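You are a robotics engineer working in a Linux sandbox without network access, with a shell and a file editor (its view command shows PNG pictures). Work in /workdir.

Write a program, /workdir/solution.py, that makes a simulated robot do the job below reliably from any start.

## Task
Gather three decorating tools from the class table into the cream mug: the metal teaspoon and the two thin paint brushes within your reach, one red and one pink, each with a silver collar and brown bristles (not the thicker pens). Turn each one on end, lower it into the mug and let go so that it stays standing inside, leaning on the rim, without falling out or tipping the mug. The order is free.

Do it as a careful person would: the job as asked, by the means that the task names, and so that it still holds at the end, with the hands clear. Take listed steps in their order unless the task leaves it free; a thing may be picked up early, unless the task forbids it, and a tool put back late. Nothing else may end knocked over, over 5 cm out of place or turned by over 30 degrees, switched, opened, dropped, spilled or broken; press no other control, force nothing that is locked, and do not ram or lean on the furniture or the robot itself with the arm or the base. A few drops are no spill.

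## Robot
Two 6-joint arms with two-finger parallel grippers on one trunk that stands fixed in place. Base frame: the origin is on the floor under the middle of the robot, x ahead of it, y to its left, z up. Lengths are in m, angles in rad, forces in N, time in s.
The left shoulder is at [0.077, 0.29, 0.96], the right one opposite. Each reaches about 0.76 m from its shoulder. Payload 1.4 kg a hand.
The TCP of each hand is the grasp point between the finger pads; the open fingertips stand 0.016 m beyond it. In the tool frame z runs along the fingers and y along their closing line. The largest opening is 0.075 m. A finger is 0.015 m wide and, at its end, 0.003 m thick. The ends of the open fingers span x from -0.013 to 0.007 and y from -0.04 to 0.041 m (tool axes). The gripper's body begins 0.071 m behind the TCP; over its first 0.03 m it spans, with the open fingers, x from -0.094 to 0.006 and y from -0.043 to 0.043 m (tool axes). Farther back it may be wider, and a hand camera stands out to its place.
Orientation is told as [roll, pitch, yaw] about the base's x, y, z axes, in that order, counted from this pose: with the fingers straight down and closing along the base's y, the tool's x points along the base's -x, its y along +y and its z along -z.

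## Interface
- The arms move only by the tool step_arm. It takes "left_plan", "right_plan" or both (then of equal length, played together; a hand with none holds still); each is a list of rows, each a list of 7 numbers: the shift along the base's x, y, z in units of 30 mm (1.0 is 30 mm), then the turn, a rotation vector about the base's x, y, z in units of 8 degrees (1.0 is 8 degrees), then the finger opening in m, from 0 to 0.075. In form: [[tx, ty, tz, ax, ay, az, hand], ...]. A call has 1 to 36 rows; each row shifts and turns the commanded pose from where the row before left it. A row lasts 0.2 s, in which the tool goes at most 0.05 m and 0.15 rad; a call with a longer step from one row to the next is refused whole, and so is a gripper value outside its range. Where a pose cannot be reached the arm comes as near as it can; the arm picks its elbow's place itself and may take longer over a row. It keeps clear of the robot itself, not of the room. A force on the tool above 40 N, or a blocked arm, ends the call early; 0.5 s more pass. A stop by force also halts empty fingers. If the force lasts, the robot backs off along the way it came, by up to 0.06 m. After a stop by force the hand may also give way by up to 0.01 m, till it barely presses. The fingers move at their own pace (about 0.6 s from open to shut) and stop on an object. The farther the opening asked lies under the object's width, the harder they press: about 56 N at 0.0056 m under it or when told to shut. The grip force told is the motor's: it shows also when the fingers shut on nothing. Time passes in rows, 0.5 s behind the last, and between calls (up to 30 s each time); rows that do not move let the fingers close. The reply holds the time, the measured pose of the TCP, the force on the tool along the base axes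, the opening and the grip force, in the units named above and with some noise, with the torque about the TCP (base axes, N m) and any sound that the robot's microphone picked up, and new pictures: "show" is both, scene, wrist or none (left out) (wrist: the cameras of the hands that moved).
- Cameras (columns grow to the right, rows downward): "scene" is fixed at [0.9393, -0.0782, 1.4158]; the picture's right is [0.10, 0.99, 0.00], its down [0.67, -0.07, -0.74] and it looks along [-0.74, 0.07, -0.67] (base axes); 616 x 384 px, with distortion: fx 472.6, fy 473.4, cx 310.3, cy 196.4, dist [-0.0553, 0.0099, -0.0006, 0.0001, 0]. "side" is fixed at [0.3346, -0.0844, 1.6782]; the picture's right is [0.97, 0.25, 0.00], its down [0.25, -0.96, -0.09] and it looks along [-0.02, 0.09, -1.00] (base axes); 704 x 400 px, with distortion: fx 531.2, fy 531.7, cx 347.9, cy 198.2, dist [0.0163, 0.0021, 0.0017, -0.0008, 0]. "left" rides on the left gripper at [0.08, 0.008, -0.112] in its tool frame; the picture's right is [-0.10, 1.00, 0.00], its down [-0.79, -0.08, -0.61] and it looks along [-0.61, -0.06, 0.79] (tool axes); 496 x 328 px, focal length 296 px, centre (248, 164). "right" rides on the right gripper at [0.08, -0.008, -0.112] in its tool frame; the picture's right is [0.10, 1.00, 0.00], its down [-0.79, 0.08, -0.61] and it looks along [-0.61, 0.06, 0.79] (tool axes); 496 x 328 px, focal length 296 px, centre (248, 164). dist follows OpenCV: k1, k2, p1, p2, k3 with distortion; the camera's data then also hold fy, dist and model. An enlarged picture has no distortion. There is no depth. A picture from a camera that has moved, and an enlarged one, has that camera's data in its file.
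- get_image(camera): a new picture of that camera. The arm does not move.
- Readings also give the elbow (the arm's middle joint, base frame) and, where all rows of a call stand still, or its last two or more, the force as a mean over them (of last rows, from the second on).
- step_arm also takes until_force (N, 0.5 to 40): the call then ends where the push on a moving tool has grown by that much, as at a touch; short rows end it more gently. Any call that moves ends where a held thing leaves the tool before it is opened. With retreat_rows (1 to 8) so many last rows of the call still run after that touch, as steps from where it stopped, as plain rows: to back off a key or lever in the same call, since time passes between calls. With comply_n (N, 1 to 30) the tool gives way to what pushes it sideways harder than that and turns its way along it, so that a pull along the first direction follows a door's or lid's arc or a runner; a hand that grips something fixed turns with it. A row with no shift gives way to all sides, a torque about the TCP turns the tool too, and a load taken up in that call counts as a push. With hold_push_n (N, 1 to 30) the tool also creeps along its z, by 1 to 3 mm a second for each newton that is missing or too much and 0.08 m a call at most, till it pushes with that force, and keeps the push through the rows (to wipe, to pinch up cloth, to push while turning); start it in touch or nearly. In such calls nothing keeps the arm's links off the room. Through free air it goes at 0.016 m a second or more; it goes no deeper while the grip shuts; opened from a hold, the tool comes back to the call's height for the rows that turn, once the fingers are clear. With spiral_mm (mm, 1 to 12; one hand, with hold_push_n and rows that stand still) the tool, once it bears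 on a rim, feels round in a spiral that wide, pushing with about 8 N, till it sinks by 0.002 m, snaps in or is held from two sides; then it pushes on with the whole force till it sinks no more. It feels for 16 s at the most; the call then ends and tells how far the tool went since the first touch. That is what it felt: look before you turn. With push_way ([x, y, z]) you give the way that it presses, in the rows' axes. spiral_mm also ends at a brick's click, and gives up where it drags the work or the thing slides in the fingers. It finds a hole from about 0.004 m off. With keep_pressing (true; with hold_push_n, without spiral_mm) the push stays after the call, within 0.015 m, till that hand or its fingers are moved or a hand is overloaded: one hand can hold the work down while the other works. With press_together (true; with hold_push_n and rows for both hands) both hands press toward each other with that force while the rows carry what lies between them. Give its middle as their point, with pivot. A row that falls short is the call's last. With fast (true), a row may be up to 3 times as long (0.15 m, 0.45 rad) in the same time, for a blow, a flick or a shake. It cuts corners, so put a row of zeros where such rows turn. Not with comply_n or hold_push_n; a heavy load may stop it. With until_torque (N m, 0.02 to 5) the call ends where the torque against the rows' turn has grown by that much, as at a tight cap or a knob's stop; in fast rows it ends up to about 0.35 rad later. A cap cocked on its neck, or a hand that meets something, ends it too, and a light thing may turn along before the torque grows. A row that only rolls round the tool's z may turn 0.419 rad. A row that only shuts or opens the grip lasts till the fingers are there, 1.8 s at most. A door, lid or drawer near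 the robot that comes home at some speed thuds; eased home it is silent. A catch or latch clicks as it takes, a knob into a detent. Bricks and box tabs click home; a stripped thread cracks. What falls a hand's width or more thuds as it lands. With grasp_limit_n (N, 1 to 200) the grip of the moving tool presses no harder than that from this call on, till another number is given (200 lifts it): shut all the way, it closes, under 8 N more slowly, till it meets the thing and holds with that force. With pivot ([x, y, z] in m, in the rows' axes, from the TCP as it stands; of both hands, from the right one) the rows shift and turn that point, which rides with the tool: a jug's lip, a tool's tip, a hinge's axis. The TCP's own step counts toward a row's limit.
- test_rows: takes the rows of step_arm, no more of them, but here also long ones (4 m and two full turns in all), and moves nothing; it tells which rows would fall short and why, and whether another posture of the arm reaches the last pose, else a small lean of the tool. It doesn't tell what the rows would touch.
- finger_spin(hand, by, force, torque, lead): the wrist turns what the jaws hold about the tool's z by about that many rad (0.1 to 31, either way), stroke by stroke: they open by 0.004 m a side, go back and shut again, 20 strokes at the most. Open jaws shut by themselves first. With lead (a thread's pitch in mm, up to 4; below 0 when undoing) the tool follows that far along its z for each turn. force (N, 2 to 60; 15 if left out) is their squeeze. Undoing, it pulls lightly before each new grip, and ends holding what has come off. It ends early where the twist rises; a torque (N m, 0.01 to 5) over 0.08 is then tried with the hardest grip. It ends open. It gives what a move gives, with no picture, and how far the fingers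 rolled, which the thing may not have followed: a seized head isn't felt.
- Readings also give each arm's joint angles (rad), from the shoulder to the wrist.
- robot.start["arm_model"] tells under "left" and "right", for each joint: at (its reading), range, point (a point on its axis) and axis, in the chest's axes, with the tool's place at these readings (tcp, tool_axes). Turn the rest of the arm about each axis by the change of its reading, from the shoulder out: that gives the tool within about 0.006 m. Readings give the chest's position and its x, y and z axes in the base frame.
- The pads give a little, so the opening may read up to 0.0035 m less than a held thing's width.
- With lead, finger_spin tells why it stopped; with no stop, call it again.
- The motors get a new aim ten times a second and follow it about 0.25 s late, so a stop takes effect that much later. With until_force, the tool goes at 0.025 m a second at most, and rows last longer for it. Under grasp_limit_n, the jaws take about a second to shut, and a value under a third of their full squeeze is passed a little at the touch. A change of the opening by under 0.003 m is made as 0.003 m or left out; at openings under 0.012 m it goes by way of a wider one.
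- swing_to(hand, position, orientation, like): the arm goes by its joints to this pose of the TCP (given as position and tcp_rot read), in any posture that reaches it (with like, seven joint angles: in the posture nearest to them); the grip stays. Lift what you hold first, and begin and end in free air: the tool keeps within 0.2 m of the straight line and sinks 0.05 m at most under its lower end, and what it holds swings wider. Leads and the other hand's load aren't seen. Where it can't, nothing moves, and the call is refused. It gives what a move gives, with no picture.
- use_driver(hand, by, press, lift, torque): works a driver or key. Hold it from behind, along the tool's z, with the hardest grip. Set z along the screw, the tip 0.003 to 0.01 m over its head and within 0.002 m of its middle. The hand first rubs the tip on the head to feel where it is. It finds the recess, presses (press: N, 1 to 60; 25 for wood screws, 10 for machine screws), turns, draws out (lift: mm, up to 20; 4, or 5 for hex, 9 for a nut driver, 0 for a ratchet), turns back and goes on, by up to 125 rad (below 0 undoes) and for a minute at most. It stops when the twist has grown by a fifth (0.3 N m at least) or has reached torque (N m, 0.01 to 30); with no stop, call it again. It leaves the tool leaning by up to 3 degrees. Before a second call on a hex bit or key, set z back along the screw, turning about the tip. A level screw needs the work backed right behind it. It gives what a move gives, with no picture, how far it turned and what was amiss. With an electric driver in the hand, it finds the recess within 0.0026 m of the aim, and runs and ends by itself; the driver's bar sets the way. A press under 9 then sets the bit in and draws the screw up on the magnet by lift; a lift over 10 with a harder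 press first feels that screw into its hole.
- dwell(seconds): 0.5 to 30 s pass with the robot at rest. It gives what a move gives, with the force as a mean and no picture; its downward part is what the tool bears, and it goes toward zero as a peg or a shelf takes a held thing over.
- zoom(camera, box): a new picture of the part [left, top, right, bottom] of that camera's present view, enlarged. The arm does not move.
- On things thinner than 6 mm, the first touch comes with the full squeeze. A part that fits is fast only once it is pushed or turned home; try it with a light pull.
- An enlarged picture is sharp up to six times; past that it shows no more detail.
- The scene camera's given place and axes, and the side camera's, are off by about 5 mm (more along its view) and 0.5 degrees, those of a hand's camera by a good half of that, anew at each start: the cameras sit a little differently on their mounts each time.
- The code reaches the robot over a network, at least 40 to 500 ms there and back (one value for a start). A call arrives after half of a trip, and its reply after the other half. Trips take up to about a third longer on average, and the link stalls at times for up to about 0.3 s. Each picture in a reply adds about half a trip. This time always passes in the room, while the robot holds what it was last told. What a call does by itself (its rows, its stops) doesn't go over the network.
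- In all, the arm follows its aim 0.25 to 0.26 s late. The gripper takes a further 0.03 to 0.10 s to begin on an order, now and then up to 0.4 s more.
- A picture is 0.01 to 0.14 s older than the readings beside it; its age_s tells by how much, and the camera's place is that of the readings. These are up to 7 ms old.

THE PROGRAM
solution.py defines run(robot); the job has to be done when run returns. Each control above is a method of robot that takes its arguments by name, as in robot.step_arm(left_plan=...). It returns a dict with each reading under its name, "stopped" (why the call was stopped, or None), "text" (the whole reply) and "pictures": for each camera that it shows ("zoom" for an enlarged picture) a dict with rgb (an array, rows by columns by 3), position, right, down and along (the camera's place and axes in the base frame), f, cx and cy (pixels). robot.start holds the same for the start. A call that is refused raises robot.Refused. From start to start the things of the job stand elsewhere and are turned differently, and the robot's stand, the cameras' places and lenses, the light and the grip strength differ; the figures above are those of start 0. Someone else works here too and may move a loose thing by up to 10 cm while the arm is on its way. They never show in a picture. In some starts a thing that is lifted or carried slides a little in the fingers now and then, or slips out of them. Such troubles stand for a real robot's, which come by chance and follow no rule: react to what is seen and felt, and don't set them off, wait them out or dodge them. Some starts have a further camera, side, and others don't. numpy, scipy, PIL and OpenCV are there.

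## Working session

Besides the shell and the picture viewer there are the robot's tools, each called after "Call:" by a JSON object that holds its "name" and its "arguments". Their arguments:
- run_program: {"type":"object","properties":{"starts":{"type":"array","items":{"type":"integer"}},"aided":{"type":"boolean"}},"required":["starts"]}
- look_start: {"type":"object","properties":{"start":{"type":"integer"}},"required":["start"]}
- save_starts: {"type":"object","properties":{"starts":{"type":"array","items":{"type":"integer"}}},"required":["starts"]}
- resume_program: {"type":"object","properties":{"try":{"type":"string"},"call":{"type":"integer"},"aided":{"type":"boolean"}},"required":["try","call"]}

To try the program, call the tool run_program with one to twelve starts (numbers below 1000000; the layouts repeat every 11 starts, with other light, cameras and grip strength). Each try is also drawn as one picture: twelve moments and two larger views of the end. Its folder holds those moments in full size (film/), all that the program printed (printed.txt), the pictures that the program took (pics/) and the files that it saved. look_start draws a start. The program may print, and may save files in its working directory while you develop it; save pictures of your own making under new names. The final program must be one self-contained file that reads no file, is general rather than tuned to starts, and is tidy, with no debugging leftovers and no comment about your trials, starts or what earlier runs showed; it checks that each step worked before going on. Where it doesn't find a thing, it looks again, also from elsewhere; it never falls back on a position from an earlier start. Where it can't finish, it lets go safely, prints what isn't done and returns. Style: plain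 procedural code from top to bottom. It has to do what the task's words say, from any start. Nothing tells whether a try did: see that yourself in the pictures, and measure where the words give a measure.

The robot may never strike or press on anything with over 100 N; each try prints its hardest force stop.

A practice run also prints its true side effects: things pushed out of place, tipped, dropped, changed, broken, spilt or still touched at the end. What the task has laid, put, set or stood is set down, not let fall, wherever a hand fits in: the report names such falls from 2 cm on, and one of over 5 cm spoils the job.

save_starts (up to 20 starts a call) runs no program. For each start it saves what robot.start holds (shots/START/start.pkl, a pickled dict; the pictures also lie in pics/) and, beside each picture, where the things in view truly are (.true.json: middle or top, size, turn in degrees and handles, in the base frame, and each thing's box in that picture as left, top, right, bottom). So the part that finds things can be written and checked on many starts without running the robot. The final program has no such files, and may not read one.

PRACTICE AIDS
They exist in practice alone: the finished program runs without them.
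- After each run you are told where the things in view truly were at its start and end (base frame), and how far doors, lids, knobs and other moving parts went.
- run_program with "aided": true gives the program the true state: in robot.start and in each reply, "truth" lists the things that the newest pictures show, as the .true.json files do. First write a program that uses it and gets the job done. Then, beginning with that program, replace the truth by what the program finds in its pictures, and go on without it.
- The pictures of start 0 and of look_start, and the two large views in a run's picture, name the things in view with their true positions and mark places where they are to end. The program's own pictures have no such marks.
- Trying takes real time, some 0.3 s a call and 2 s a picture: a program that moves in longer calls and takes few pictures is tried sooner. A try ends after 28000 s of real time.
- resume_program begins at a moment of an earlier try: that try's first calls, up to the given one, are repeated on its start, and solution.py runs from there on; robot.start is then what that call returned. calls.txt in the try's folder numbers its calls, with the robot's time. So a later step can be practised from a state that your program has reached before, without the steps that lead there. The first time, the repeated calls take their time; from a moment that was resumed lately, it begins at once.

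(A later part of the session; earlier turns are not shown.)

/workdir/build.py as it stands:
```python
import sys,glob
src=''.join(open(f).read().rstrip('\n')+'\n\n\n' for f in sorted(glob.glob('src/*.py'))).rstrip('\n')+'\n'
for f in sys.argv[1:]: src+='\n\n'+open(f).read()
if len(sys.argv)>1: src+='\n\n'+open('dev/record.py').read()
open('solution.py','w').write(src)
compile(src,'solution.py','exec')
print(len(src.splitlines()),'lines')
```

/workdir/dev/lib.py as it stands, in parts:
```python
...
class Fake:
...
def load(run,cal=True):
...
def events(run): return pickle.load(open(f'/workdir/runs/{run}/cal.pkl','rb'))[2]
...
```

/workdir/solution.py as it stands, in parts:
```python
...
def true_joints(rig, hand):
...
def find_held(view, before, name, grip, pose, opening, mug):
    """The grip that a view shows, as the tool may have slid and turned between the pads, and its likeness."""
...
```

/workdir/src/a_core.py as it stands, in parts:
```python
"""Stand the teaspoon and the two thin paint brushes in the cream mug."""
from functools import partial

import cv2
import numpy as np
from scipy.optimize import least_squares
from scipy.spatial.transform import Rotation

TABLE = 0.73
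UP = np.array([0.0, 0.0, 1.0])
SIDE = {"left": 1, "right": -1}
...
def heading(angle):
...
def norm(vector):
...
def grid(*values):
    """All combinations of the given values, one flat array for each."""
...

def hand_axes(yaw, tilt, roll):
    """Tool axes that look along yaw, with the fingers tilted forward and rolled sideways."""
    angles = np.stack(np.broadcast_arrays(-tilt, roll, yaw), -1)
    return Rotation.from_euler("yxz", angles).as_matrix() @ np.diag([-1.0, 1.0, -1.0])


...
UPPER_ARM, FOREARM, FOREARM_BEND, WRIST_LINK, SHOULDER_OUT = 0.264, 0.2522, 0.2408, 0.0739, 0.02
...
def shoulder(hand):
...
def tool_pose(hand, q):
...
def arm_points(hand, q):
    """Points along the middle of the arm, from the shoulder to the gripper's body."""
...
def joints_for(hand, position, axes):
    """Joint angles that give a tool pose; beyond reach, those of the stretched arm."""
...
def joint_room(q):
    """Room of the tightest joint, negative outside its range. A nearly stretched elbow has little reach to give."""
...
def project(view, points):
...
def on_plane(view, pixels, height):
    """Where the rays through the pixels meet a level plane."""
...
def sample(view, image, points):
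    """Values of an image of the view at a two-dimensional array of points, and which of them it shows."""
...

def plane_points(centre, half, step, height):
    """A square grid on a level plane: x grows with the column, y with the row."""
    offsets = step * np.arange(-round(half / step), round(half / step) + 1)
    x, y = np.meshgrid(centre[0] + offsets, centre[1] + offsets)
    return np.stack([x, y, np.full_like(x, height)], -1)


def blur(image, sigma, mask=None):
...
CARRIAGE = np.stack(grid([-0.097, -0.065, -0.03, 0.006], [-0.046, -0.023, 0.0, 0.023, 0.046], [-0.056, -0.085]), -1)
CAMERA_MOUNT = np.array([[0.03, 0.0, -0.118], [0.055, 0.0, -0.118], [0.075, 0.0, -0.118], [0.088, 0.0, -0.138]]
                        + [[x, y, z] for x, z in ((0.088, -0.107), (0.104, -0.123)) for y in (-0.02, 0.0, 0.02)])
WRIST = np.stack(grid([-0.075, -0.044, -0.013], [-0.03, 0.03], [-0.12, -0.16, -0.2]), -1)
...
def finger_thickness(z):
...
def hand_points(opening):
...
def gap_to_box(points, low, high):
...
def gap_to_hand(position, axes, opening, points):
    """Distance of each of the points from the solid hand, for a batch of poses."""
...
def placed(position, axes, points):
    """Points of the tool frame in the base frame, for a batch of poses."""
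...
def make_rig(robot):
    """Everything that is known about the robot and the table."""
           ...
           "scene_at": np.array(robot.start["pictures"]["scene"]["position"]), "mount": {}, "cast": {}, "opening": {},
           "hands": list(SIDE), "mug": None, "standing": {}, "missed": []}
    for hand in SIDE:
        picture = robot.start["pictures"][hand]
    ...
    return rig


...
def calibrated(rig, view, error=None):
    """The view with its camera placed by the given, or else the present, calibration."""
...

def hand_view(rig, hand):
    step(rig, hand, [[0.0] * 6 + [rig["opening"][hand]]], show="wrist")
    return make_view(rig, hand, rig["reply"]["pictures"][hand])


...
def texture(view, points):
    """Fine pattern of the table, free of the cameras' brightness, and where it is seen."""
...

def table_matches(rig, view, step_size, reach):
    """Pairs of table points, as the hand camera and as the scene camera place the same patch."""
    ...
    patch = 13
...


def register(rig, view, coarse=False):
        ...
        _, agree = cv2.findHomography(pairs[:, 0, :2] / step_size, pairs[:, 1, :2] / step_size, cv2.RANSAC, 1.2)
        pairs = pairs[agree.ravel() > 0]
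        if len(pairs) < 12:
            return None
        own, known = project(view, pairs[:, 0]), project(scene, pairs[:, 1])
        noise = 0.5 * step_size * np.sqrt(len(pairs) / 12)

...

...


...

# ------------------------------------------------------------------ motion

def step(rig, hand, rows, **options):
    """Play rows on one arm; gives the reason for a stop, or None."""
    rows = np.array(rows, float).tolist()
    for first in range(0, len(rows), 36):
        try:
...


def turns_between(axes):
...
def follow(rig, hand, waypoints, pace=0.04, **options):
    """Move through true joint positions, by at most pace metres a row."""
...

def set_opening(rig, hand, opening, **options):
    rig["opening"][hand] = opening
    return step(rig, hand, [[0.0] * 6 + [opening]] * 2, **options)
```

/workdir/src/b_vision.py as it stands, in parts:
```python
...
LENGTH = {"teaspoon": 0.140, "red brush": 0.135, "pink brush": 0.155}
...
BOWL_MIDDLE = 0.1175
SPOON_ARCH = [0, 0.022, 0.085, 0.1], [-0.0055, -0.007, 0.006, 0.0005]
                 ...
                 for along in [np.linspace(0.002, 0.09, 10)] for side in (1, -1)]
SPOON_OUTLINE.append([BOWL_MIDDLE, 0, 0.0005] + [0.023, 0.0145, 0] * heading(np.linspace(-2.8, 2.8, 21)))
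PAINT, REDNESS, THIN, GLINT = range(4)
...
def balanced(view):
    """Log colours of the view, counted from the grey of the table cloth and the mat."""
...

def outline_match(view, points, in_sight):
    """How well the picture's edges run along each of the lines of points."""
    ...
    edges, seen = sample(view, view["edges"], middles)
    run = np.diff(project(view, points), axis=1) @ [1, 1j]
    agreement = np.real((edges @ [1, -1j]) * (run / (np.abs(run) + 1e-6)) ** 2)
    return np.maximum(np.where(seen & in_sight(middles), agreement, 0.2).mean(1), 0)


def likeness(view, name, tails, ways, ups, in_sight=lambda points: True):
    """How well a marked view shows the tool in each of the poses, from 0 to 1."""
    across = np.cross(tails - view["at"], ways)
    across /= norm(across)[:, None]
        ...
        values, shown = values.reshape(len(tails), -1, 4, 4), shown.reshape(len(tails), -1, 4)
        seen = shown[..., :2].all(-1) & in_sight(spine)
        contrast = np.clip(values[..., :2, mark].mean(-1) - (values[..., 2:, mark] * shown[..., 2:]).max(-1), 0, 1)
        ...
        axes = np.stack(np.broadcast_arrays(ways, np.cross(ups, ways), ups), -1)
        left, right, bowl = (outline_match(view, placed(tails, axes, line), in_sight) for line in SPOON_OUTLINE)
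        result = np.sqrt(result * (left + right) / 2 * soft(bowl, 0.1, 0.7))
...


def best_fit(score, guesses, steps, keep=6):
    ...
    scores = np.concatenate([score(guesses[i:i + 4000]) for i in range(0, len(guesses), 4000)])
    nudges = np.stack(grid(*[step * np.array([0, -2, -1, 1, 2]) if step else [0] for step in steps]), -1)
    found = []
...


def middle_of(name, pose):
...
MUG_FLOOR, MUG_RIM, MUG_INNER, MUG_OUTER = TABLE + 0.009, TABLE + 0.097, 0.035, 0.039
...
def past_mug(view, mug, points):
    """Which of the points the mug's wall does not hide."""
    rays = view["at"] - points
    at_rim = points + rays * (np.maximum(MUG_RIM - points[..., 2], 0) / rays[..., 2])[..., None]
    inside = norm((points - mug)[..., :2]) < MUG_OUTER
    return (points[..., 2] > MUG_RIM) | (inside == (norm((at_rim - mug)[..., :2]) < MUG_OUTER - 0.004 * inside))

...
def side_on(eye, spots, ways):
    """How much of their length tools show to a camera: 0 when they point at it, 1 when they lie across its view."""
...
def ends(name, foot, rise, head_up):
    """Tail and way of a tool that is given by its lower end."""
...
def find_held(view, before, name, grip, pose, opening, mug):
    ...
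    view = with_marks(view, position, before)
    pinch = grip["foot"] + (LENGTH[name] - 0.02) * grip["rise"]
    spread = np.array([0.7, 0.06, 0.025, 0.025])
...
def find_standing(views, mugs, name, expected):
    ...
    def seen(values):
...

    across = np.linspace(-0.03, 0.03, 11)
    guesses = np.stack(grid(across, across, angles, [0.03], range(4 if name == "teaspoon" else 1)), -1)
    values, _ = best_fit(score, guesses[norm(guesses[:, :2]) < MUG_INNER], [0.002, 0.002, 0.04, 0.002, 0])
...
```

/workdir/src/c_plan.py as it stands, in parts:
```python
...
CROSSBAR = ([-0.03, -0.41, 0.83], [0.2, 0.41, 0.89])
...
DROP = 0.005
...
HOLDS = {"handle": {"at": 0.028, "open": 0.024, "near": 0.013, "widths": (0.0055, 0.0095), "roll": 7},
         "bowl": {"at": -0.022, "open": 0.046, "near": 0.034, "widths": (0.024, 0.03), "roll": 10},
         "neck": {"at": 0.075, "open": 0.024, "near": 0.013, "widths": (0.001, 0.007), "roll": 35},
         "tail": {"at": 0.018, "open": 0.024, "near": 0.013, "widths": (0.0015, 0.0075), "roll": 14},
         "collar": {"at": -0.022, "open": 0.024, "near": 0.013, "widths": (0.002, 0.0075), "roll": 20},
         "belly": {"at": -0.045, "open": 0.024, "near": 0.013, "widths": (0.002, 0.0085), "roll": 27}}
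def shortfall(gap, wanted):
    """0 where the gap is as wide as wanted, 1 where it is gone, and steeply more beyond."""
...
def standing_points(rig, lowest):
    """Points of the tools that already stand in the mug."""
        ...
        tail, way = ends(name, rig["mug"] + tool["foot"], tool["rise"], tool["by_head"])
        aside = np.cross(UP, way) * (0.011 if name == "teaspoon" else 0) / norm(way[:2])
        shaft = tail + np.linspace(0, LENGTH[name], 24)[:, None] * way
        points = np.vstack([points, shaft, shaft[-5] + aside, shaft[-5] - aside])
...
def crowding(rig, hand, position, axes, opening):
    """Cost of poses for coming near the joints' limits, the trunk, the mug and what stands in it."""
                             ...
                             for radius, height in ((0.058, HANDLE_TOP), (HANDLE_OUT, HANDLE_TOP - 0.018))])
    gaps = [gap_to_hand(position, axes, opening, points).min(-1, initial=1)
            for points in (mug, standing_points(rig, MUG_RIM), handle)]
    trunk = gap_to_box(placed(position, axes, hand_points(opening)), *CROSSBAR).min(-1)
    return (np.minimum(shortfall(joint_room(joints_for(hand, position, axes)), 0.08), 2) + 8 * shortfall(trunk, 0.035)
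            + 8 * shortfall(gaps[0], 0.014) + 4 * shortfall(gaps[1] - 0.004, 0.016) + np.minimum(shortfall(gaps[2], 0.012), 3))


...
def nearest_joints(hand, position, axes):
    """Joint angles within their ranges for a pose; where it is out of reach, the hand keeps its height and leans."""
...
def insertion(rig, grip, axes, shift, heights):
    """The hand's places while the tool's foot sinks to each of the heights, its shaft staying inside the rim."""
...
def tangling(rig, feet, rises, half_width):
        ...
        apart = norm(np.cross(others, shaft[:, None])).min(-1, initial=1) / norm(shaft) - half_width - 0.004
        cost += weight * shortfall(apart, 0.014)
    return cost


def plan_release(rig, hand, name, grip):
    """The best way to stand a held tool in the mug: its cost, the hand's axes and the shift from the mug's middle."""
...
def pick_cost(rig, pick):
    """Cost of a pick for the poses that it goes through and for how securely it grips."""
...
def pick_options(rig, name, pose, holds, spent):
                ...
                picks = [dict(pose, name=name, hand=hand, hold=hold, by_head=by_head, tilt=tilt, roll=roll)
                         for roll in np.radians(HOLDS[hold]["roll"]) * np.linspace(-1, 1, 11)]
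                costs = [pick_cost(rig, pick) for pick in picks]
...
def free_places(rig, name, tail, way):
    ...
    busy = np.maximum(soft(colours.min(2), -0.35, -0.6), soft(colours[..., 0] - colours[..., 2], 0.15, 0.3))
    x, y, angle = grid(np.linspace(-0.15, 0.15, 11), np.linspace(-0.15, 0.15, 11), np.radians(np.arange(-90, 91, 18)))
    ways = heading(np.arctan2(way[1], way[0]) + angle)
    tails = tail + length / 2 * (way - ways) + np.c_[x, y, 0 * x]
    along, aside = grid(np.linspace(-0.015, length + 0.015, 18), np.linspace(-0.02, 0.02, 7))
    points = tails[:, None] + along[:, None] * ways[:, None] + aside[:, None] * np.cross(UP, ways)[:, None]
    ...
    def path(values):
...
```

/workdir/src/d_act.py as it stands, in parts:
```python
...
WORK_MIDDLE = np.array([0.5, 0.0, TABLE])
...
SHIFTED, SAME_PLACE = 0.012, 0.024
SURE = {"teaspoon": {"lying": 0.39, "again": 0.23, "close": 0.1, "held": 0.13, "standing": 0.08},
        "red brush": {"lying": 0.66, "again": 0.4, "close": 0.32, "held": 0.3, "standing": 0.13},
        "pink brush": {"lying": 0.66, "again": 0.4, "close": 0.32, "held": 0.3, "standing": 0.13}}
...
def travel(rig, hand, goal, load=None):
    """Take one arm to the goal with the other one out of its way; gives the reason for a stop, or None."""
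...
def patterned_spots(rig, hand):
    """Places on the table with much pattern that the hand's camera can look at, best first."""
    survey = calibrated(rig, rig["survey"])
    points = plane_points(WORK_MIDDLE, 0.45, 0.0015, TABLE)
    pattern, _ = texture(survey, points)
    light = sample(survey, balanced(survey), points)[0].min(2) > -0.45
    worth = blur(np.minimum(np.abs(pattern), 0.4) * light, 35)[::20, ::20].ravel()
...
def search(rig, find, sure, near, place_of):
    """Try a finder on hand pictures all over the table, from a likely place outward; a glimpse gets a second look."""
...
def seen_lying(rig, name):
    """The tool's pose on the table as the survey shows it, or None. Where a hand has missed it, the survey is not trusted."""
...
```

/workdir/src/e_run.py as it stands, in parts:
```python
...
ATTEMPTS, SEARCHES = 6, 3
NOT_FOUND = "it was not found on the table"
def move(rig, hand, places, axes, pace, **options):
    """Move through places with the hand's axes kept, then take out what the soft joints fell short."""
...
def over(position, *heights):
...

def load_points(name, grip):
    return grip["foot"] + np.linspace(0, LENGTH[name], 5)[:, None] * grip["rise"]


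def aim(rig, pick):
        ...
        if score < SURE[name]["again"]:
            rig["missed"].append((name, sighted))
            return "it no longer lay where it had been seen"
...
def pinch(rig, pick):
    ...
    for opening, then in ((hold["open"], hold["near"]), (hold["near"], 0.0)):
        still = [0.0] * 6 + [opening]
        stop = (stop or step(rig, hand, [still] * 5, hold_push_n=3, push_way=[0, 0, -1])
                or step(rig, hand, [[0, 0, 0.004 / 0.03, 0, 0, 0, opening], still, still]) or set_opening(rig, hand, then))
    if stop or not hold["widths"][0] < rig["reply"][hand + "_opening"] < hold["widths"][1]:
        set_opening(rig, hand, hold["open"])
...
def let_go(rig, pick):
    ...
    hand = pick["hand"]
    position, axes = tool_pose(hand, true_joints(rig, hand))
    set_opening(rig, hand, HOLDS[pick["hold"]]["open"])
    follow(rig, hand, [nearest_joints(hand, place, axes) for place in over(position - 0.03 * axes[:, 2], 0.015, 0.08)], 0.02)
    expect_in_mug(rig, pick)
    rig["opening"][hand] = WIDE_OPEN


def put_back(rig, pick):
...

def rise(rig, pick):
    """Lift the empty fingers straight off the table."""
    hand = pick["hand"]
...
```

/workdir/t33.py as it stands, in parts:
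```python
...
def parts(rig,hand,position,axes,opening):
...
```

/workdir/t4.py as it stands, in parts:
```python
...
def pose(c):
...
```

```bash
cd /workdir && cat > t55.py <<'E'
# replay plan_release for later tools: distance of the planned landing on the rim from the standing tools
exec(open('dev/lib.py').read())
def job(run):
    log=pickle.load(open(f'runs/{run}/log.pkl','rb'));rig=make_rig(Fake(log[0][2]));out=[];seen=set()
    for e in events(run):
        if e['tag']!='entry' or e['name'] in seen or not e['standing']: continue
        seen.add(e['name']);rig['mug']=e['mug'];rig['standing']=e['standing'];rig['error']=e['error']
        t0=time.time();cost,axes,shift=plan_release(rig,e['hand'],e['name'],e['grip'])
        r=axes@e['grip']['rise'];pl,ft=insertion(rig,e['grip'],axes[None],shift,[MUG_FLOOR+DROP,MUG_RIM-0.03]);f=ft[0,0]
        tw=r*[1,1,0]/norm(r[:2]);at=f+r*(MUG_RIM-f[2])/r[2];land=at+(0.031-(at-rig['mug'])@tw)*tw
        sep=norm(standing_points(rig,MUG_RIM)-land).min()
        gap=min(gap_to_hand(p[0],axes,e['grip']['open'],standing_points(rig,MUG_RIM)).min() for p in pl)
        out.append((1000*sep,np.degrees(np.arccos(r[2])),cost,1000*gap,run,e['name'],time.time()-t0))
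    return out
from multiprocessing import Pool
R=sum(Pool(2).map(job,sorted(os.path.basename(p) for a in sys.argv[1:] for p in glob.glob('runs/%s*'%a))),[])
print(len(R),'sep',np.percentile([r[0] for r in R],[0,5,10,25,50,75]),'cost',np.percentile([r[2] for r in R],[50,90,100]),'lean',np.percentile([r[1] for r in R],[0,10,50,90]),'gap',np.percentile([r[3] for r in R],[0,5,10,25,50]))
for r in sorted(R)[:6]: print('sep%.0f lean%.0f cost%.1f gap%.0f %s %s %.1fs'%r)
E
python3 t55.py 019 020 021 022
cp src/c_plan.py /tmp/c_plan_old.py
python3 - <<'E'
p='/workdir/src/c_plan.py';s=open(p).read()
s=s.replace('''        cost += weight * shortfall(apart, 0.014)
    return cost
''','''        cost += weight * shortfall(apart, 0.014)
    landing = at_rim + to_go[:, None] * toward
    return cost + 5 * shortfall(norm(standing_points(rig, MUG_RIM) - landing[:, None]).min(-1, initial=1), 0.045)
''')
open(p,'w').write(s)
E
python3 t55.py 019 020 021 022
```

```text
64 sep [ 2.971 12.369 17.293 25.014 39.932 57.076] cost [2.928 4.81  6.495] lean [ 5. 11. 17. 17.] gap [10.444 16.174 18.027 19.797 23.965]
sep3 lean11 cost6.1 gap12 021_start53 pink brush 0.0s
sep5 lean17 cost6.5 gap10 022_start53 pink brush 0.0s
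sep9 lean11 cost4.3 gap18 021_start57 pink brush 0.1s
sep12 lean11 cost4.2 gap15 019_start107 pink brush 0.2s
sep14 lean17 cost2.8 gap32 019_start38 pink brush 0.1s
sep15 lean17 cost4.7 gap19 021_start54 pink brush 0.1s
64 sep [17.576 25.536 31.762 38.525 42.739 57.705] cost [3.085 5.749 9.404] lean [ 5. 11. 17. 23.] gap [ 6.397 16.358 18.872 21.752 26.385]
sep18 lean17 cost6.7 gap32 019_start140 pink brush 0.1s
sep18 lean17 cost9.4 gap6 021_start53 pink brush 0.0s
sep19 lean17 cost8.5 gap11 022_start53 pink brush 0.0s
sep25 lean17 cost6.2 gap23 020_start49 pink brush 0.0s
sep28 lean23 cost6.1 gap26 022_start64 pink brush 0.0s
sep28 lean11 cost4.9 gap20 022_start62 pink brush 0.1s
```

```bash
cd /workdir && sed -i 's/return cost + 5 \* shortfall(norm(standing_points/return cost + 4 * shortfall(norm(standing_points/' src/c_plan.py && mkdir -p /workdir/dev/backup && cp -r src dev/backup/src_022 && awk 'length>120{print FILENAME":"FNR": "$0}' src/*.py; which pyflakes flake8 ruff black pylint 2>/dev/null; python3 -c "import pyflakes" 
```

```text
src/a_core.py:59:     return np.cumsum([shoulder(hand) + SHOULDER_OUT * out] + [length * (np.sin(a) * out + np.cos(a) * UP) for length, a in links], 0)
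src/a_core.py:167:     return np.concatenate([np.stack([x, sign * (opening / 2 + share * finger_thickness(z)), z], -1) for share in (0, 1)])
src/a_core.py:184:     fingers = np.max([z - 0.016, -0.056 - z, x - 0.006, 0.7 * (slope - x), np.abs(y) - opening / 2 - finger_thickness(z)], 0)
src/a_core.py:185:     return np.min([fingers] + [gap_to_box(local, part.min(0), part.max(0)) for part in (CARRIAGE, CAMERA_MOUNT, WRIST)], 0)
src/a_core.py:201: ERROR_SPREAD = np.array([0.008] * 3 + [0.006] * 3 + 2 * ([0.012, 0.02, 0.02, 0.05, 0.04, 0.04] + [0.005] * 3 + [0.004] * 3))
src/a_core.py:370:             apart = on_plane(calibrated(rig, view, error), own, TABLE) - on_plane(calibrated(rig, scene, error), known, TABLE)
src/a_core.py:383:         window = cv2.resize(brightest[row - 24:row + 32, col - 24:col + 24], None, fx=4, fy=4, interpolation=cv2.INTER_CUBIC)
src/a_core.py:425:     rows = np.c_[np.diff(positions, axis=0) / 0.03, turns_between(axes) / np.radians(8), np.full(len(path) - 1, rig["opening"][hand])]
src/b_vision.py:8: SPOON_OUTLINE = [np.stack([along, side * np.interp(along, [0.015, 0.08], [0.004, 0.0015]), np.interp(along, *SPOON_ARCH)], -1)
src/b_vision.py:65:     edges = blur(np.dstack([part.mean(2) for part in (down ** 2 - right ** 2, -2 * down * right, down ** 2 + right ** 2)]),
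src/b_vision.py:142:     spine, aside = tails[:, None] + np.linspace(0.01, 0.08, 5)[:, None] * ways[:, None], 0.011 * np.cross(UP, ways)[:, None]
src/b_vision.py:184:     along, aside, angle = grid(np.linspace(-0.018, 0.018, 13), np.linspace(-0.012, 0.012, 13), np.linspace(-0.1, 0.1, 7))
src/b_vision.py:246:     return dict(view, clear=cv2.fillConvexPoly(view["clear"].copy(), cv2.convexHull(project(view, points).astype(np.int32)), 0))
src/b_vision.py:272:         return pinch + values[:, 2:3] * [0, 1, 0] + values[:, 3:] * up - (LENGTH[name] - 0.02 + values[:, 1:2]) * rise, rise, up
src/b_vision.py:276:         found = likeness(view, name, *ends(name, position + foot, rise, grip["by_head"]), up, lambda p: past_mug(view, mug, p))
src/b_vision.py:279:     guesses = np.stack(grid(np.linspace(-1.5, 1.5, 101), np.linspace(-0.03, 0.03, 11), *[np.linspace(-0.009, 0.009, 7)] * 2), -1)
src/b_vision.py:314:         found = [likeness(view, name, *ends(name, mug + feet, rises, expected["by_head"]), ups, lambda p: past_mug(view, mug, p))
src/c_plan.py:59:             + 8 * shortfall(gaps[0], 0.014) + 4 * shortfall(gaps[1] - 0.004, 0.016) + np.minimum(shortfall(gaps[2], 0.012), 3))
src/c_plan.py:77:     q = usual + np.radians(np.stack(grid(SIDE[hand] * np.arange(-60, 31, 15), [-40, -30, -15, 0, 15, 30], [-45, -20, 0, 20, 40],
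src/c_plan.py:79:     points = np.concatenate([arm_points(hand, q), placed(*tool_pose(hand, q), np.array([[0, 0, -0.02], [0.08, 0, -0.12]]))], 1)
src/c_plan.py:127:     """Cost of stances for coming near the mug's wall, or near the other tools on the way down and while toppling to the rim."""
src/c_plan.py:131:     walls = MUG_INNER - np.maximum(norm((feet - rig["mug"])[:, :2]) + half_width, norm((at_rim - rig["mug"])[:, :2]) + 0.004)
src/c_plan.py:145:     lean, toward, spin = grid(np.radians([5, 11, 17, 23]), np.radians(np.arange(0, 360, 30)), np.radians(np.arange(0, 360, 8)))
src/c_plan.py:180:     return (crowding(rig, pick["hand"], places, axes, grip["open"]).max() + 2.5 * rolled ** 2 + 6 * shortfall(room, 0.07)
src/c_plan.py:185:     """Picks with each hand, hold and tilt at their best roll, with their costs, cheapest first; spent ones cost more."""
src/c_plan.py:224:         cost = first_cost + pick_cost(rig, dict(first, **laid)) / 2 + 5 * norm(middle_of(name, laid) - middle_of(name, pose))
src/c_plan.py:269:         terms = [values * np.repeat([1, 2, 3, 4], 6), 100 * np.maximum(0.015 - np.min(gaps, -1), 0), 100 * np.minimum(joint_room(q), 0)]
src/d_act.py:135:     """The tool's pose on the table as the survey shows it, or None. Where a hand has missed it, the survey is not trusted."""
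src/d_act.py:137:     if score < SURE[name]["lying"] or any(tool == name and norm(pose["tail"] - tail) < SAME_PLACE for tool, tail in rig["missed"]):
src/d_act.py:144:     return seen_lying(rig, name) or search(rig, partial(find_on_table, rig, name), SURE[name]["lying"], near, partial(middle_of, name))
src/e_run.py:62:                 or step(rig, hand, [[0, 0, 0.004 / 0.03, 0, 0, 0, opening], still, still]) or set_opening(rig, hand, then))
src/e_run.py:90:     """Turn the held tool on end over the mug and lower it in by stages, starting again if the mug or the grip shifts."""
src/e_run.py:102:                 stop = travel(rig, hand, nearest_joints(hand, place, axes), load_points(name, pick["grip"])) or move(rig, hand, [place], axes, 0.01)
src/e_run.py:128:     follow(rig, hand, [nearest_joints(hand, place, axes) for place in over(position - 0.03 * axes[:, 2], 0.015, 0.08)], 0.02)
src/e_run.py:138:         stop = travel(rig, hand, nearest_joints(hand, position + 0.09 * UP, axes), load_points(pick["name"], pick["grip"]))
src/e_run.py:189:         worth_trying = [name for name in waiting if len(troubles[name]) < ATTEMPTS and troubles[name].count(NOT_FOUND) < SEARCHES]Traceback (most recent call last):
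  File "<string>", line 1, in <module>
    import pyflakes
ModuleNotFoundError: No module named 'pyflakes'
```

```bash
cd /workdir && cat > /tmp/tidy.py <<'EOF'
def edit(path, pairs):
    s = open(path).read()
    for a, b in pairs:
        assert s.count(a) == 1, (path, s.count(a), a)
        s = s.replace(a, b)
    open(path, 'w').write(s)

edit('/workdir/src/a_core.py', [
('''"""Stand the teaspoon and the two thin paint brushes in the cream mug."""
''', '''"""Stand the teaspoon and the two thin paint brushes in the cream mug.

The hands' cameras are first matched with the scene camera. Then each tool is found, pinched near one end,
turned on end over the mug, lowered to its floor and let go so that it tips against the rim. Every step is
checked in pictures or readings, and a step that has failed is tried again from a fresh look at the table.
"""
'''),
('''    return np.cumsum([shoulder(hand) + SHOULDER_OUT * out] + [length * (np.sin(a) * out + np.cos(a) * UP) for length, a in links], 0)
''', '''    spans = [length * (np.sin(angle) * out + np.cos(angle) * UP) for length, angle in links]
    return np.cumsum([shoulder(hand) + SHOULDER_OUT * out] + spans, 0)
'''),
('''    return np.concatenate([np.stack([x, sign * (opening / 2 + share * finger_thickness(z)), z], -1) for share in (0, 1)])
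''', '''    faces = [np.stack([x, sign * (opening / 2 + share * finger_thickness(z)), z], -1) for share in (0, 1)]
    return np.concatenate(faces)
'''),
('''    fingers = np.max([z - 0.016, -0.056 - z, x - 0.006, 0.7 * (slope - x), np.abs(y) - opening / 2 - finger_thickness(z)], 0)
    return np.min([fingers] + [gap_to_box(local, part.min(0), part.max(0)) for part in (CARRIAGE, CAMERA_MOUNT, WRIST)], 0)
''', '''    beside = np.abs(y) - opening / 2 - finger_thickness(z)
    fingers = np.max([z - 0.016, -0.056 - z, x - 0.006, 0.7 * (slope - x), beside], 0)
    boxes = [gap_to_box(local, part.min(0), part.max(0)) for part in (CARRIAGE, CAMERA_MOUNT, WRIST)]
    return np.min([fingers] + boxes, 0)
'''),
('''ERROR_SPREAD = np.array([0.008] * 3 + [0.006] * 3 + 2 * ([0.012, 0.02, 0.02, 0.05, 0.04, 0.04] + [0.005] * 3 + [0.004] * 3))
''', '''ARM_SPREAD = [0.012, 0.02, 0.02, 0.05, 0.04, 0.04] + [0.005] * 3 + [0.004] * 3
ERROR_SPREAD = np.array([0.008] * 3 + [0.006] * 3 + 2 * ARM_SPREAD)
'''),
('''        pairs = pairs[agree.ravel() > 0]
        if len(pairs) < 12:
            return None
''', '''        if agree is None or np.count_nonzero(agree) < 12:
            return None
        pairs = pairs[agree.ravel() > 0]
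'''),
('''            apart = on_plane(calibrated(rig, view, error), own, TABLE) - on_plane(calibrated(rig, scene, error), known, TABLE)
''', '''            apart = (on_plane(calibrated(rig, view, error), own, TABLE)
                     - on_plane(calibrated(rig, scene, error), known, TABLE))
'''),
('''        window = cv2.resize(brightest[row - 24:row + 32, col - 24:col + 24], None, fx=4, fy=4, interpolation=cv2.INTER_CUBIC)
''', '''        window = brightest[row - 24:row + 32, col - 24:col + 24]
        window = cv2.resize(window, None, fx=4, fy=4, interpolation=cv2.INTER_CUBIC)
'''),
('''    rows = np.c_[np.diff(positions, axis=0) / 0.03, turns_between(axes) / np.radians(8), np.full(len(path) - 1, rig["opening"][hand])]
''', '''    openings = np.full(len(path) - 1, rig["opening"][hand])
    rows = np.c_[np.diff(positions, axis=0) / ROW_SHIFT, turns_between(axes) / ROW_TURN, openings]
'''),
('''# ------------------------------------------------------------------ motion

''', '''# ------------------------------------------------------------------ motion

ROW_SHIFT, ROW_TURN = 0.03, np.radians(8)


'''),
('''def hand_view(rig, hand):
    step(rig, hand, [[0.0] * 6 + [rig["opening"][hand]]], show="wrist")
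''', '''def hand_view(rig, hand):
    step(rig, hand, [still(rig["opening"][hand])], show="wrist")
'''),
('''def step(rig, hand, rows, **options):''', '''def still(opening):
    return [0.0] * 6 + [opening]


def step(rig, hand, rows, **options):'''),
('''def set_opening(rig, hand, opening, **options):
    rig["opening"][hand] = opening
    return step(rig, hand, [[0.0] * 6 + [opening]] * 2, **options)
''', '''def set_opening(rig, hand, opening):
    rig["opening"][hand] = opening
    return step(rig, hand, [still(opening)] * 2)
'''),
])

edit('/workdir/src/b_vision.py', [
('''SPOON_OUTLINE = [np.stack([along, side * np.interp(along, [0.015, 0.08], [0.004, 0.0015]), np.interp(along, *SPOON_ARCH)], -1)
                 for along in [np.linspace(0.002, 0.09, 10)] for side in (1, -1)]
SPOON_OUTLINE.append([BOWL_MIDDLE, 0, 0.0005] + [0.023, 0.0145, 0] * heading(np.linspace(-2.8, 2.8, 21)))
''', '''SPOON_WIDTH = [0.015, 0.08], [0.008, 0.003]
SPOON_EDGE = np.array([[along, np.interp(along, *SPOON_WIDTH) / 2, np.interp(along, *SPOON_ARCH)]
                       for along in np.linspace(0.002, 0.09, 10)])
BOWL_EDGE = [BOWL_MIDDLE, 0, 0.0005] + [0.023, 0.0145, 0] * heading(np.linspace(-2.8, 2.8, 21))
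SPOON_OUTLINE = SPOON_EDGE, SPOON_EDGE * [1, -1, 1], BOWL_EDGE
'''),
('''    edges = blur(np.dstack([part.mean(2) for part in (down ** 2 - right ** 2, -2 * down * right, down ** 2 + right ** 2)]),
                 0.8 * millimetre)
''', '''    moments = down ** 2 - right ** 2, -2 * down * right, down ** 2 + right ** 2
    edges = blur(np.dstack([moment.mean(2) for moment in moments]), 0.8 * millimetre)
'''),
('''    spine, aside = tails[:, None] + np.linspace(0.01, 0.08, 5)[:, None] * ways[:, None], 0.011 * np.cross(UP, ways)[:, None]
''', '''    spine = tails[:, None] + np.linspace(0.01, 0.08, 5)[:, None] * ways[:, None]
    aside = 0.011 * np.cross(UP, ways)[:, None]
'''),
('''    along, aside, angle = grid(np.linspace(-0.018, 0.018, 13), np.linspace(-0.012, 0.012, 13), np.linspace(-0.1, 0.1, 7))
''', '''    along, aside, angle = grid(both_ways(0.018, 13), both_ways(0.012, 13), both_ways(0.1, 7))
'''),
('''    return dict(view, clear=cv2.fillConvexPoly(view["clear"].copy(), cv2.convexHull(project(view, points).astype(np.int32)), 0))
''', '''    outline = cv2.convexHull(project(view, points).astype(np.int32))
    return dict(view, clear=cv2.fillConvexPoly(view["clear"].copy(), outline, 0))
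'''),
('''        return pinch + values[:, 2:3] * [0, 1, 0] + values[:, 3:] * up - (LENGTH[name] - 0.02 + values[:, 1:2]) * rise, rise, up
''', '''        held_at = pinch + values[:, 2:3] * [0, 1, 0] + values[:, 3:] * up
        return held_at - (LENGTH[name] - 0.02 + values[:, 1:2]) * rise, rise, up
'''),
('''        found = likeness(view, name, *ends(name, position + foot, rise, grip["by_head"]), up, lambda p: past_mug(view, mug, p))
''', '''        found = likeness(view, name, *ends(name, position + foot, rise, grip["by_head"]), up, mug)
'''),
('''    guesses = np.stack(grid(np.linspace(-1.5, 1.5, 101), np.linspace(-0.03, 0.03, 11), *[np.linspace(-0.009, 0.009, 7)] * 2), -1)
''', '''    guesses = np.stack(grid(both_ways(1.5, 101), both_ways(0.03, 11), both_ways(0.009, 7), both_ways(0.009, 7)), -1)
'''),
('''        found = [likeness(view, name, *ends(name, mug + feet, rises, expected["by_head"]), ups, lambda p: past_mug(view, mug, p))
''', '''        found = [likeness(view, name, *ends(name, mug + feet, rises, expected["by_head"]), ups, mug)
'''),
('''    across = np.linspace(-0.03, 0.03, 11)
''', '''    across = both_ways(0.03, 11)
'''),
('''def outline_match(view, points, in_sight):''', '''def outline_match(view, points, mug):'''),
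('''np.where(seen & in_sight(middles), agreement, 0.2)''', '''np.where(seen & past_mug(view, mug, middles), agreement, 0.2)'''),
('''def likeness(view, name, tails, ways, ups, in_sight=lambda points: True):
    """How well a marked view shows the tool in each of the poses, from 0 to 1."""
''', '''def likeness(view, name, tails, ways, ups, mug=None):
    """How well a marked view shows the tool in each of the poses, from 0 to 1. The mug, if given, may hide part of it."""
'''.replace('from 0 to 1. The mug, if given, may hide part of it.','from 0 to 1; a given mug may hide parts.')),
('''& in_sight(spine)''', '''& past_mug(view, mug, spine)'''),
('''outline_match(view, placed(tails, axes, line), in_sight)''', '''outline_match(view, placed(tails, axes, line), mug)'''),
('''    """Which of the points the mug's wall does not hide."""
''', '''    """Which of the points the mug's wall does not hide."""
    if mug is None:
        return True
'''),
('''BOWL_MIDDLE, 0, 0.0005] + [0.023, 0.0145, 0] * heading(np.linspace(-2.8, 2.8, 21))''', '''BOWL_MIDDLE, 0, 0.0005] + [0.023, 0.0145, 0] * heading(both_ways(2.8, 21))'''),
])
edit('/workdir/src/a_core.py', [
('''def hand_axes(yaw, tilt, roll):''', '''def both_ways(extent, count):
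    return np.linspace(-extent, extent, count)


def hand_axes(yaw, tilt, roll):'''),
])

edit('/workdir/src/c_plan.py', [
('''        aside = np.cross(UP, way) * (0.011 if name == "teaspoon" else 0) / norm(way[:2])
''', '''        aside = heading(np.arctan2(way[1], way[0]) + np.pi / 2) * (0.011 if name == "teaspoon" else 0)
'''),
('''    gaps = [gap_to_hand(position, axes, opening, points).min(-1, initial=1)
            for points in (mug, standing_points(rig, MUG_RIM), handle)]
    trunk = gap_to_box(placed(position, axes, hand_points(opening)), *CROSSBAR).min(-1)
    return (np.minimum(shortfall(joint_room(joints_for(hand, position, axes)), 0.08), 2) + 8 * shortfall(trunk, 0.035)
            + 8 * shortfall(gaps[0], 0.014) + 4 * shortfall(gaps[1] - 0.004, 0.016) + np.minimum(shortfall(gaps[2], 0.012), 3))
''', '''    to_mug, to_tools, to_handle = (gap_to_hand(position, axes, opening, points).min(-1, initial=1)
                                   for points in (mug, standing_points(rig, MUG_RIM), handle))
    to_trunk = gap_to_box(placed(position, axes, hand_points(opening)), *CROSSBAR).min(-1)
    return (np.minimum(shortfall(joint_room(joints_for(hand, position, axes)), 0.08), 2)
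            + 8 * shortfall(to_trunk, 0.035) + 8 * shortfall(to_mug, 0.014) + 4 * shortfall(to_tools - 0.004, 0.016)
            + np.minimum(shortfall(to_handle, 0.012), 3))
'''),
('''    q = usual + np.radians(np.stack(grid(SIDE[hand] * np.arange(-60, 31, 15), [-40, -30, -15, 0, 15, 30], [-45, -20, 0, 20, 40],
                                         [-30, 0], [0], [0]), -1))
    points = np.concatenate([arm_points(hand, q), placed(*tool_pose(hand, q), np.array([[0, 0, -0.02], [0.08, 0, -0.12]]))], 1)
''', '''    swings = SIDE[hand] * np.arange(-60, 31, 15)
    changes = grid(swings, [-40, -30, -15, 0, 15, 30], [-45, -20, 0, 20, 40], [-30, 0], [0], [0])
    q = usual + np.radians(np.stack(changes, -1))
    fingers_and_camera = placed(*tool_pose(hand, q), np.array([[0, 0, -0.02], [0.08, 0, -0.12]]))
    points = np.concatenate([arm_points(hand, q), fingers_and_camera], 1)
'''),
('''    """Cost of stances for coming near the mug's wall, or near the other tools on the way down and while toppling to the rim."""
''', '''    """Cost of stances for coming near the mug's wall, or near the other tools while going in and tipping to the rim."""
'''),
('''    walls = MUG_INNER - np.maximum(norm((feet - rig["mug"])[:, :2]) + half_width, norm((at_rim - rig["mug"])[:, :2]) + 0.004)
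    cost = 3 * shortfall(walls, 0.016) +''', '''    outmost = np.maximum(norm((feet - rig["mug"])[:, :2]) + half_width, norm((at_rim - rig["mug"])[:, :2]) + 0.004)
    cost = 3 * shortfall(MUG_INNER - outmost, 0.016) +'''),
('''    lean, toward, spin = grid(np.radians([5, 11, 17, 23]), np.radians(np.arange(0, 360, 30)), np.radians(np.arange(0, 360, 8)))
''', '''    lean, toward, spin = np.radians(grid([5, 11, 17, 23], np.arange(0, 360, 30), np.arange(0, 360, 8)))
'''),
('''    return (crowding(rig, pick["hand"], places, axes, grip["open"]).max() + 2.5 * rolled ** 2 + 6 * shortfall(room, 0.07)
            + (10 * max(tilt - 0.3, 0) ** 2 if tilt > 0 else 1.5 + 20 * tilt ** 2) + (pick["hold"] in ("bowl", "tail")))
''', '''    tilted = 10 * max(tilt - 0.3, 0) ** 2 if tilt > 0 else 1.5 + 20 * tilt ** 2
    insecure = 2.5 * rolled ** 2 + tilted + (pick["hold"] in ("bowl", "tail"))
    return crowding(rig, pick["hand"], places, axes, grip["open"]).max() + 6 * shortfall(room, 0.07) + insecure
'''),
('''    """Picks with each hand, hold and tilt at their best roll, with their costs, cheapest first; spent ones cost more."""
''', '''    """Costs and picks for each hand, hold and tilt at its best roll, cheapest first; spent holds cost more."""
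'''),
('''np.radians(HOLDS[hold]["roll"]) * np.linspace(-1, 1, 11)]''', '''both_ways(np.radians(HOLDS[hold]["roll"]), 11)]'''),
('''    x, y, angle = grid(np.linspace(-0.15, 0.15, 11), np.linspace(-0.15, 0.15, 11), np.radians(np.arange(-90, 91, 18)))
''', '''    x, y, angle = grid(both_ways(0.15, 11), both_ways(0.15, 11), both_ways(np.pi / 2, 11))
'''),
('''np.linspace(-0.02, 0.02, 7))''', '''both_ways(0.02, 7))'''),
('''        cost = first_cost + pick_cost(rig, dict(first, **laid)) / 2 + 5 * norm(middle_of(name, laid) - middle_of(name, pose))
''', '''        distance = norm(middle_of(name, laid) - middle_of(name, pose))
        cost = first_cost + pick_cost(rig, dict(first, **laid)) / 2 + 5 * distance
'''),
('''        terms = [values * np.repeat([1, 2, 3, 4], 6), 100 * np.maximum(0.015 - np.min(gaps, -1), 0), 100 * np.minimum(joint_room(q), 0)]
''', '''        terms = [values * np.repeat([1, 2, 3, 4], 6), 100 * np.maximum(0.015 - np.min(gaps, -1), 0),
                 100 * np.minimum(joint_room(q), 0)]
'''),
])

edit('/workdir/src/d_act.py', [
('''    """The tool's pose on the table as the survey shows it, or None. Where a hand has missed it, the survey is not trusted."""
''', '''    """The tool's pose on the table as the survey shows it, or None. Places where a hand has missed it do not count."""
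'''),
('''    if score < SURE[name]["lying"] or any(tool == name and norm(pose["tail"] - tail) < SAME_PLACE for tool, tail in rig["missed"]):
''', '''    if score < SURE[name]["lying"] or any(norm(pose["tail"] - tail) < SAME_PLACE for tail in rig["missed"][name]):
'''),
('''    return seen_lying(rig, name) or search(rig, partial(find_on_table, rig, name), SURE[name]["lying"], near, partial(middle_of, name))
''', '''    return (seen_lying(rig, name)
            or search(rig, partial(find_on_table, rig, name), SURE[name]["lying"], near, partial(middle_of, name)))
'''),
])
edit('/workdir/src/a_core.py', [('''"standing": {}, "missed": []}''', '''"standing": {}, "missed": {name: [] for name in LENGTH}}''')])

edit('/workdir/src/e_run.py', [
('''rig["missed"].append((name, sighted))''', '''rig["missed"][name].append(sighted)'''),
('''        still = [0.0] * 6 + [opening]
        stop = (stop or step(rig, hand, [still] * 5, hold_push_n=3, push_way=[0, 0, -1])
                or step(rig, hand, [[0, 0, 0.004 / 0.03, 0, 0, 0, opening], still, still]) or set_opening(rig, hand, then))
''', '''        ease_off = [[0, 0, 0.004 / ROW_SHIFT, 0, 0, 0, opening], still(opening), still(opening)]
        stop = (stop or step(rig, hand, [still(opening)] * 5, hold_push_n=3, push_way=[0, 0, -1])
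                or step(rig, hand, ease_off) or set_opening(rig, hand, then))
'''),
('''    """Turn the held tool on end over the mug and lower it in by stages, starting again if the mug or the grip shifts."""
''', '''    """Turn the held tool on end over the mug and lower it in by stages; start again if the mug or the grip shifts."""
'''),
('''                stop = travel(rig, hand, nearest_joints(hand, place, axes), load_points(name, pick["grip"])) or move(rig, hand, [place], axes, 0.01)
''', '''                stop = carry(rig, pick, place, axes) or move(rig, hand, [place], axes, 0.01)
'''),
('''def load_points(name, grip):
    return grip["foot"] + np.linspace(0, LENGTH[name], 5)[:, None] * grip["rise"]
''', '''def carry(rig, pick, place, axes):
    """Take the hand to a pose, keeping the held tool clear of the things on the table."""
    load = pick["grip"]["foot"] + np.linspace(0, LENGTH[pick["name"]], 5)[:, None] * pick["grip"]["rise"]
    return travel(rig, pick["hand"], nearest_joints(pick["hand"], place, axes), load)
'''),
('''    follow(rig, hand, [nearest_joints(hand, place, axes) for place in over(position - 0.03 * axes[:, 2], 0.015, 0.08)], 0.02)
''', '''    way_out = over(position - 0.03 * axes[:, 2], 0.015, 0.08)
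    follow(rig, hand, [nearest_joints(hand, place, axes) for place in way_out], 0.02)
'''),
('''        stop = travel(rig, hand, nearest_joints(hand, position + 0.09 * UP, axes), load_points(pick["name"], pick["grip"]))
''', '''        stop = carry(rig, pick, position + 0.09 * UP, axes)
'''),
('''        worth_trying = [name for name in waiting if len(troubles[name]) < ATTEMPTS and troubles[name].count(NOT_FOUND) < SEARCHES]
''', '''        worth_trying = [name for name in waiting
                        if len(troubles[name]) < ATTEMPTS and troubles[name].count(NOT_FOUND) < SEARCHES]
'''),
])
edit('/workdir/src/d_act.py', [])
EOF
python3 /tmp/tidy.py; awk 'length>120{print FILENAME":"FNR": "$0}' src/*.py; grep -n "watch_grip" -A12 src/e_run.py | head -20
```

```text
72:def watch_grip(rig, pick, view):
73-    """Correct the grip from a scene view of the held tool; gives how far its foot has slid."""
74-    name, hand = pick["name"], pick["hand"]
75-    grip, score = find_held(view, rig["survey"], name, pick["grip"], tool_pose(hand, true_joints(rig, hand)),
76-                            rig["reply"][hand + "_opening"], rig["mug"])
77-    if score < SURE[name]["held"]:
78-        return 0.0
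79-    slid, pick["grip"] = norm(grip["foot"] - pick["grip"]["foot"]), grip
80-    return slid
81-
82-
83-def expect_in_mug(rig, pick):
84-    """Note that the tool may now stand in the mug, leaning the way that it was held."""
--
116:            if (moved or 0) > SHIFTED or (height > MUG_RIM and watch_grip(rig, pick, view) > 2 * SHIFTED):
117-                break
118-        else:
119-            return None
120-        if len(passed) > 1:
121-            move(rig, hand, passed[-2::-1], axes, 0.015)
```

```bash
cd /workdir && python3 - <<'E'
p='src/e_run.py';s=open(p).read()
a='''    grip, score = find_held(view, rig["survey"], name, pick["grip"], tool_pose(hand, true_joints(rig, hand)),
                            rig["reply"][hand + "_opening"], rig["mug"])
    if score < SURE[name]["held"]:
'''
b='''    position, axes = tool_pose(hand, true_joints(rig, hand))
    if side_on(view["at"], position, axes @ pick["grip"]["rise"]) < 0.2:
        return 0.0
    opening = rig["reply"][hand + "_opening"]
    grip, score = find_held(view, rig["survey"], name, pick["grip"], (position, axes), opening, rig["mug"])
    if score < SURE[name]["held"]:
'''
assert s.count(a)==1
s=s.replace(a,b).replace('''"""Correct the grip from a scene view of the held tool; gives how far its foot has slid."""''','''"""Correct the grip from a scene view of the held tool, unless it is seen end on; gives how far its foot slid."""''')
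open(p,'w').write(s)
E
awk 'length>120{print FILENAME":"FNR": "$0}' src/*.py; python3 build.py; python3 - <<'E'
import ast,builtins,re
src=open('/workdir/solution.py').read();t=ast.parse(src)
top={}
for n in t.body:
    if isinstance(n,ast.FunctionDef): top[n.name]=n
    elif isinstance(n,ast.Assign):
        for x in ast.walk(n.targets[0]):
            if isinstance(x,ast.Name): top[x.id]=n
    elif isinstance(n,(ast.Import,ast.ImportFrom)):
        for a in n.names: top[a.asname or a.name]=n
loads=[x.id for x in ast.walk(t) if isinstance(x,ast.Name) and isinstance(x.ctx,ast.Load)]
print('unused top',[k for k in top if k not in loads])
for f in t.body:
    if isinstance(f,ast.FunctionDef):
        st={x.id for x in ast.walk(f) if isinstance(x,ast.Name) and isinstance(x.ctx,ast.Store)}|{a.arg for x in ast.walk(f) if isinstance(x,ast.arguments) for a in x.args+([x.kwarg] if x.kwarg else [])+([x.vararg] if x.vararg else [])}|{x.name for x in ast.walk(f) if isinstance(x,(ast.FunctionDef,ast.ExceptHandler)) and x is not f}
        ld={x.id for x in ast.walk(f) if isinstance(x,ast.Name) and isinstance(x.ctx,ast.Load)}
        u=st-ld-{'_'};m={x for x in ld-st if x not in top and not hasattr(builtins,x)};sh=st&set(top)
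        if u or m or sh: print(f.name,'unused',u,'missing',m,'shadows',sh)
E
python3 t55.py 022; python3 t32.py 20 1 0.6 | tail -5
```

```text
1482 lines
unused top []
joints_for unused set() missing set() shadows {'rise'}
plane_points unused set() missing set() shadows {'step'}
outline_match unused set() missing set() shadows {'run'}
best_fit unused set() missing set() shadows {'step'}
ends unused set() missing set() shadows {'rise'}
find_held unused set() missing set() shadows {'pinch', 'rise'}
pick_pose unused set() missing set() shadows {'rise'}
insertion unused set() missing set() shadows {'rise'}
patterned_spots unused set() missing set() shadows {'survey'}
16 sep [18.974 25.432 27.837 37.981 44.301 62.117] cost [3.162 5.465 8.198] lean [11. 11. 17. 20.] gap [10.737 14.797 16.231 19.458 26.667]
sep19 lean17 cost8.2 gap11 022_start53 pink brush 0.0s
sep28 lean23 cost5.9 gap26 022_start64 pink brush 0.0s
sep28 lean11 cost4.7 gap20 022_start62 pink brush 0.1s
sep36 lean11 cost2.9 gap32 022_start62 red brush 0.1s
sep39 lean11 cost3.3 gap19 022_start58 pink brush 0.1s
sep40 lean17 cost4.0 gap29 022_start54 red brush 0.1s
shift L9 pink r0.48 mugr0.49 dm0.293 roll0 c0.0 collar 2.4 3.0
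shift L10 pink r0.40 mugr0.42 dm0.136 roll0 c0.0 collar 0.1 4.2
costly L10 red  r0.49 mugr0.34 dm0.090 tail 5.6 2.9
shift L10 pink r0.38 mugr0.31 dm0.311 roll0 c0.0 collar 0.1 4.5
costly L10 red  r0.36 mugr0.40 dm0.093 tail 3.5 4.7
```

```bash
cd /workdir && cat > /tmp/tidy2.py <<'EOF'
exec(open('/tmp/tidy.py').read().split("edit('/workdir")[0])
edit('/workdir/src/a_core.py', [
('''def plane_points(centre, half, step, height):''','''def plane_points(centre, half, spacing, height):'''),
('''    offsets = step * np.arange(-round(half / step), round(half / step) + 1)''','''    offsets = spacing * np.arange(-round(half / spacing), round(half / spacing) + 1)'''),
])
s=open('/workdir/src/a_core.py').read().replace('step_size','spacing');open('/workdir/src/a_core.py','w').write(s)
edit('/workdir/src/b_vision.py', [
('''    run = np.diff(project(view, points), axis=1) @ [1, 1j]
    agreement = np.real((edges @ [1, -1j]) * (run / (np.abs(run) + 1e-6)) ** 2)''','''    course = np.diff(project(view, points), axis=1) @ [1, 1j]
    agreement = np.real((edges @ [1, -1j]) * (course / (np.abs(course) + 1e-6)) ** 2)'''),
('''[step * np.array([0, -2, -1, 1, 2]) if step else [0] for step in steps]''','''[size * np.array([0, -2, -1, 1, 2]) if size else [0] for size in steps]'''),
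('''    pinch = grip["foot"]''','''    pinched = grip["foot"]'''),
('''held_at = pinch +''','''held_at = pinched +'''),
])
edit('/workdir/src/d_act.py', [
('''    survey = calibrated(rig, rig["survey"])
    points = plane_points(WORK_MIDDLE, 0.45, 0.0015, TABLE)
    pattern, _ = texture(survey, points)
    light = sample(survey, balanced(survey), points)''','''    view = calibrated(rig, rig["survey"])
    points = plane_points(WORK_MIDDLE, 0.45, 0.0015, TABLE)
    pattern, _ = texture(view, points)
    light = sample(view, balanced(view), points)'''),
])
edit('/workdir/src/e_run.py', [
('def rise(rig, pick):','def withdraw(rig, pick):'),
('    rise(rig, pick)\n','    withdraw(rig, pick)\n'),
])
EOF
python3 /tmp/tidy2.py && cat dev/slip.py | head -30 && python3 build.py dev/trace.py
```

```text
_dropped = set()
_travel = travel
def travel(rig, hand, goal, load=None):
    name = _rig.get('now', {}).get('name')
    if load is None or name in _dropped or name not in DROP_THESE: return _travel(rig, hand, goal, load)
    _dropped.add(name)
    rng = np.random.default_rng(int(1e6 * abs(rig['reply'][hand + '_position'][0])))
    way = route(rig, hand, goal, load); k = int(rng.integers(1, len(way) + 1))
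    follow(rig, hand, way[:k], 0.035)
    p, R = tool_pose(hand, true_joints(rig, hand))
    _line.append('DROP@%d z%.0f' % (k, 1000 * (placed(p, R, load)[:, 2].min() - TABLE)))
    step(rig, hand, [[0.0] * 6 + [0.045]] * 4); step(rig, hand, [[0.0] * 7] * 2)
    return 'a held thing left the tool'
DROP_THESE = ['teaspoon']
def _searched(r, rig, name, view, centre, half):
    if r[1] > SURE[name]['lying'] / 2: _line.append('%s%.2f' % ('S' if view['camera'] == 'scene' else 'W', r[1]))
_wrap('find_on_table', _searched)
1555 lines
```

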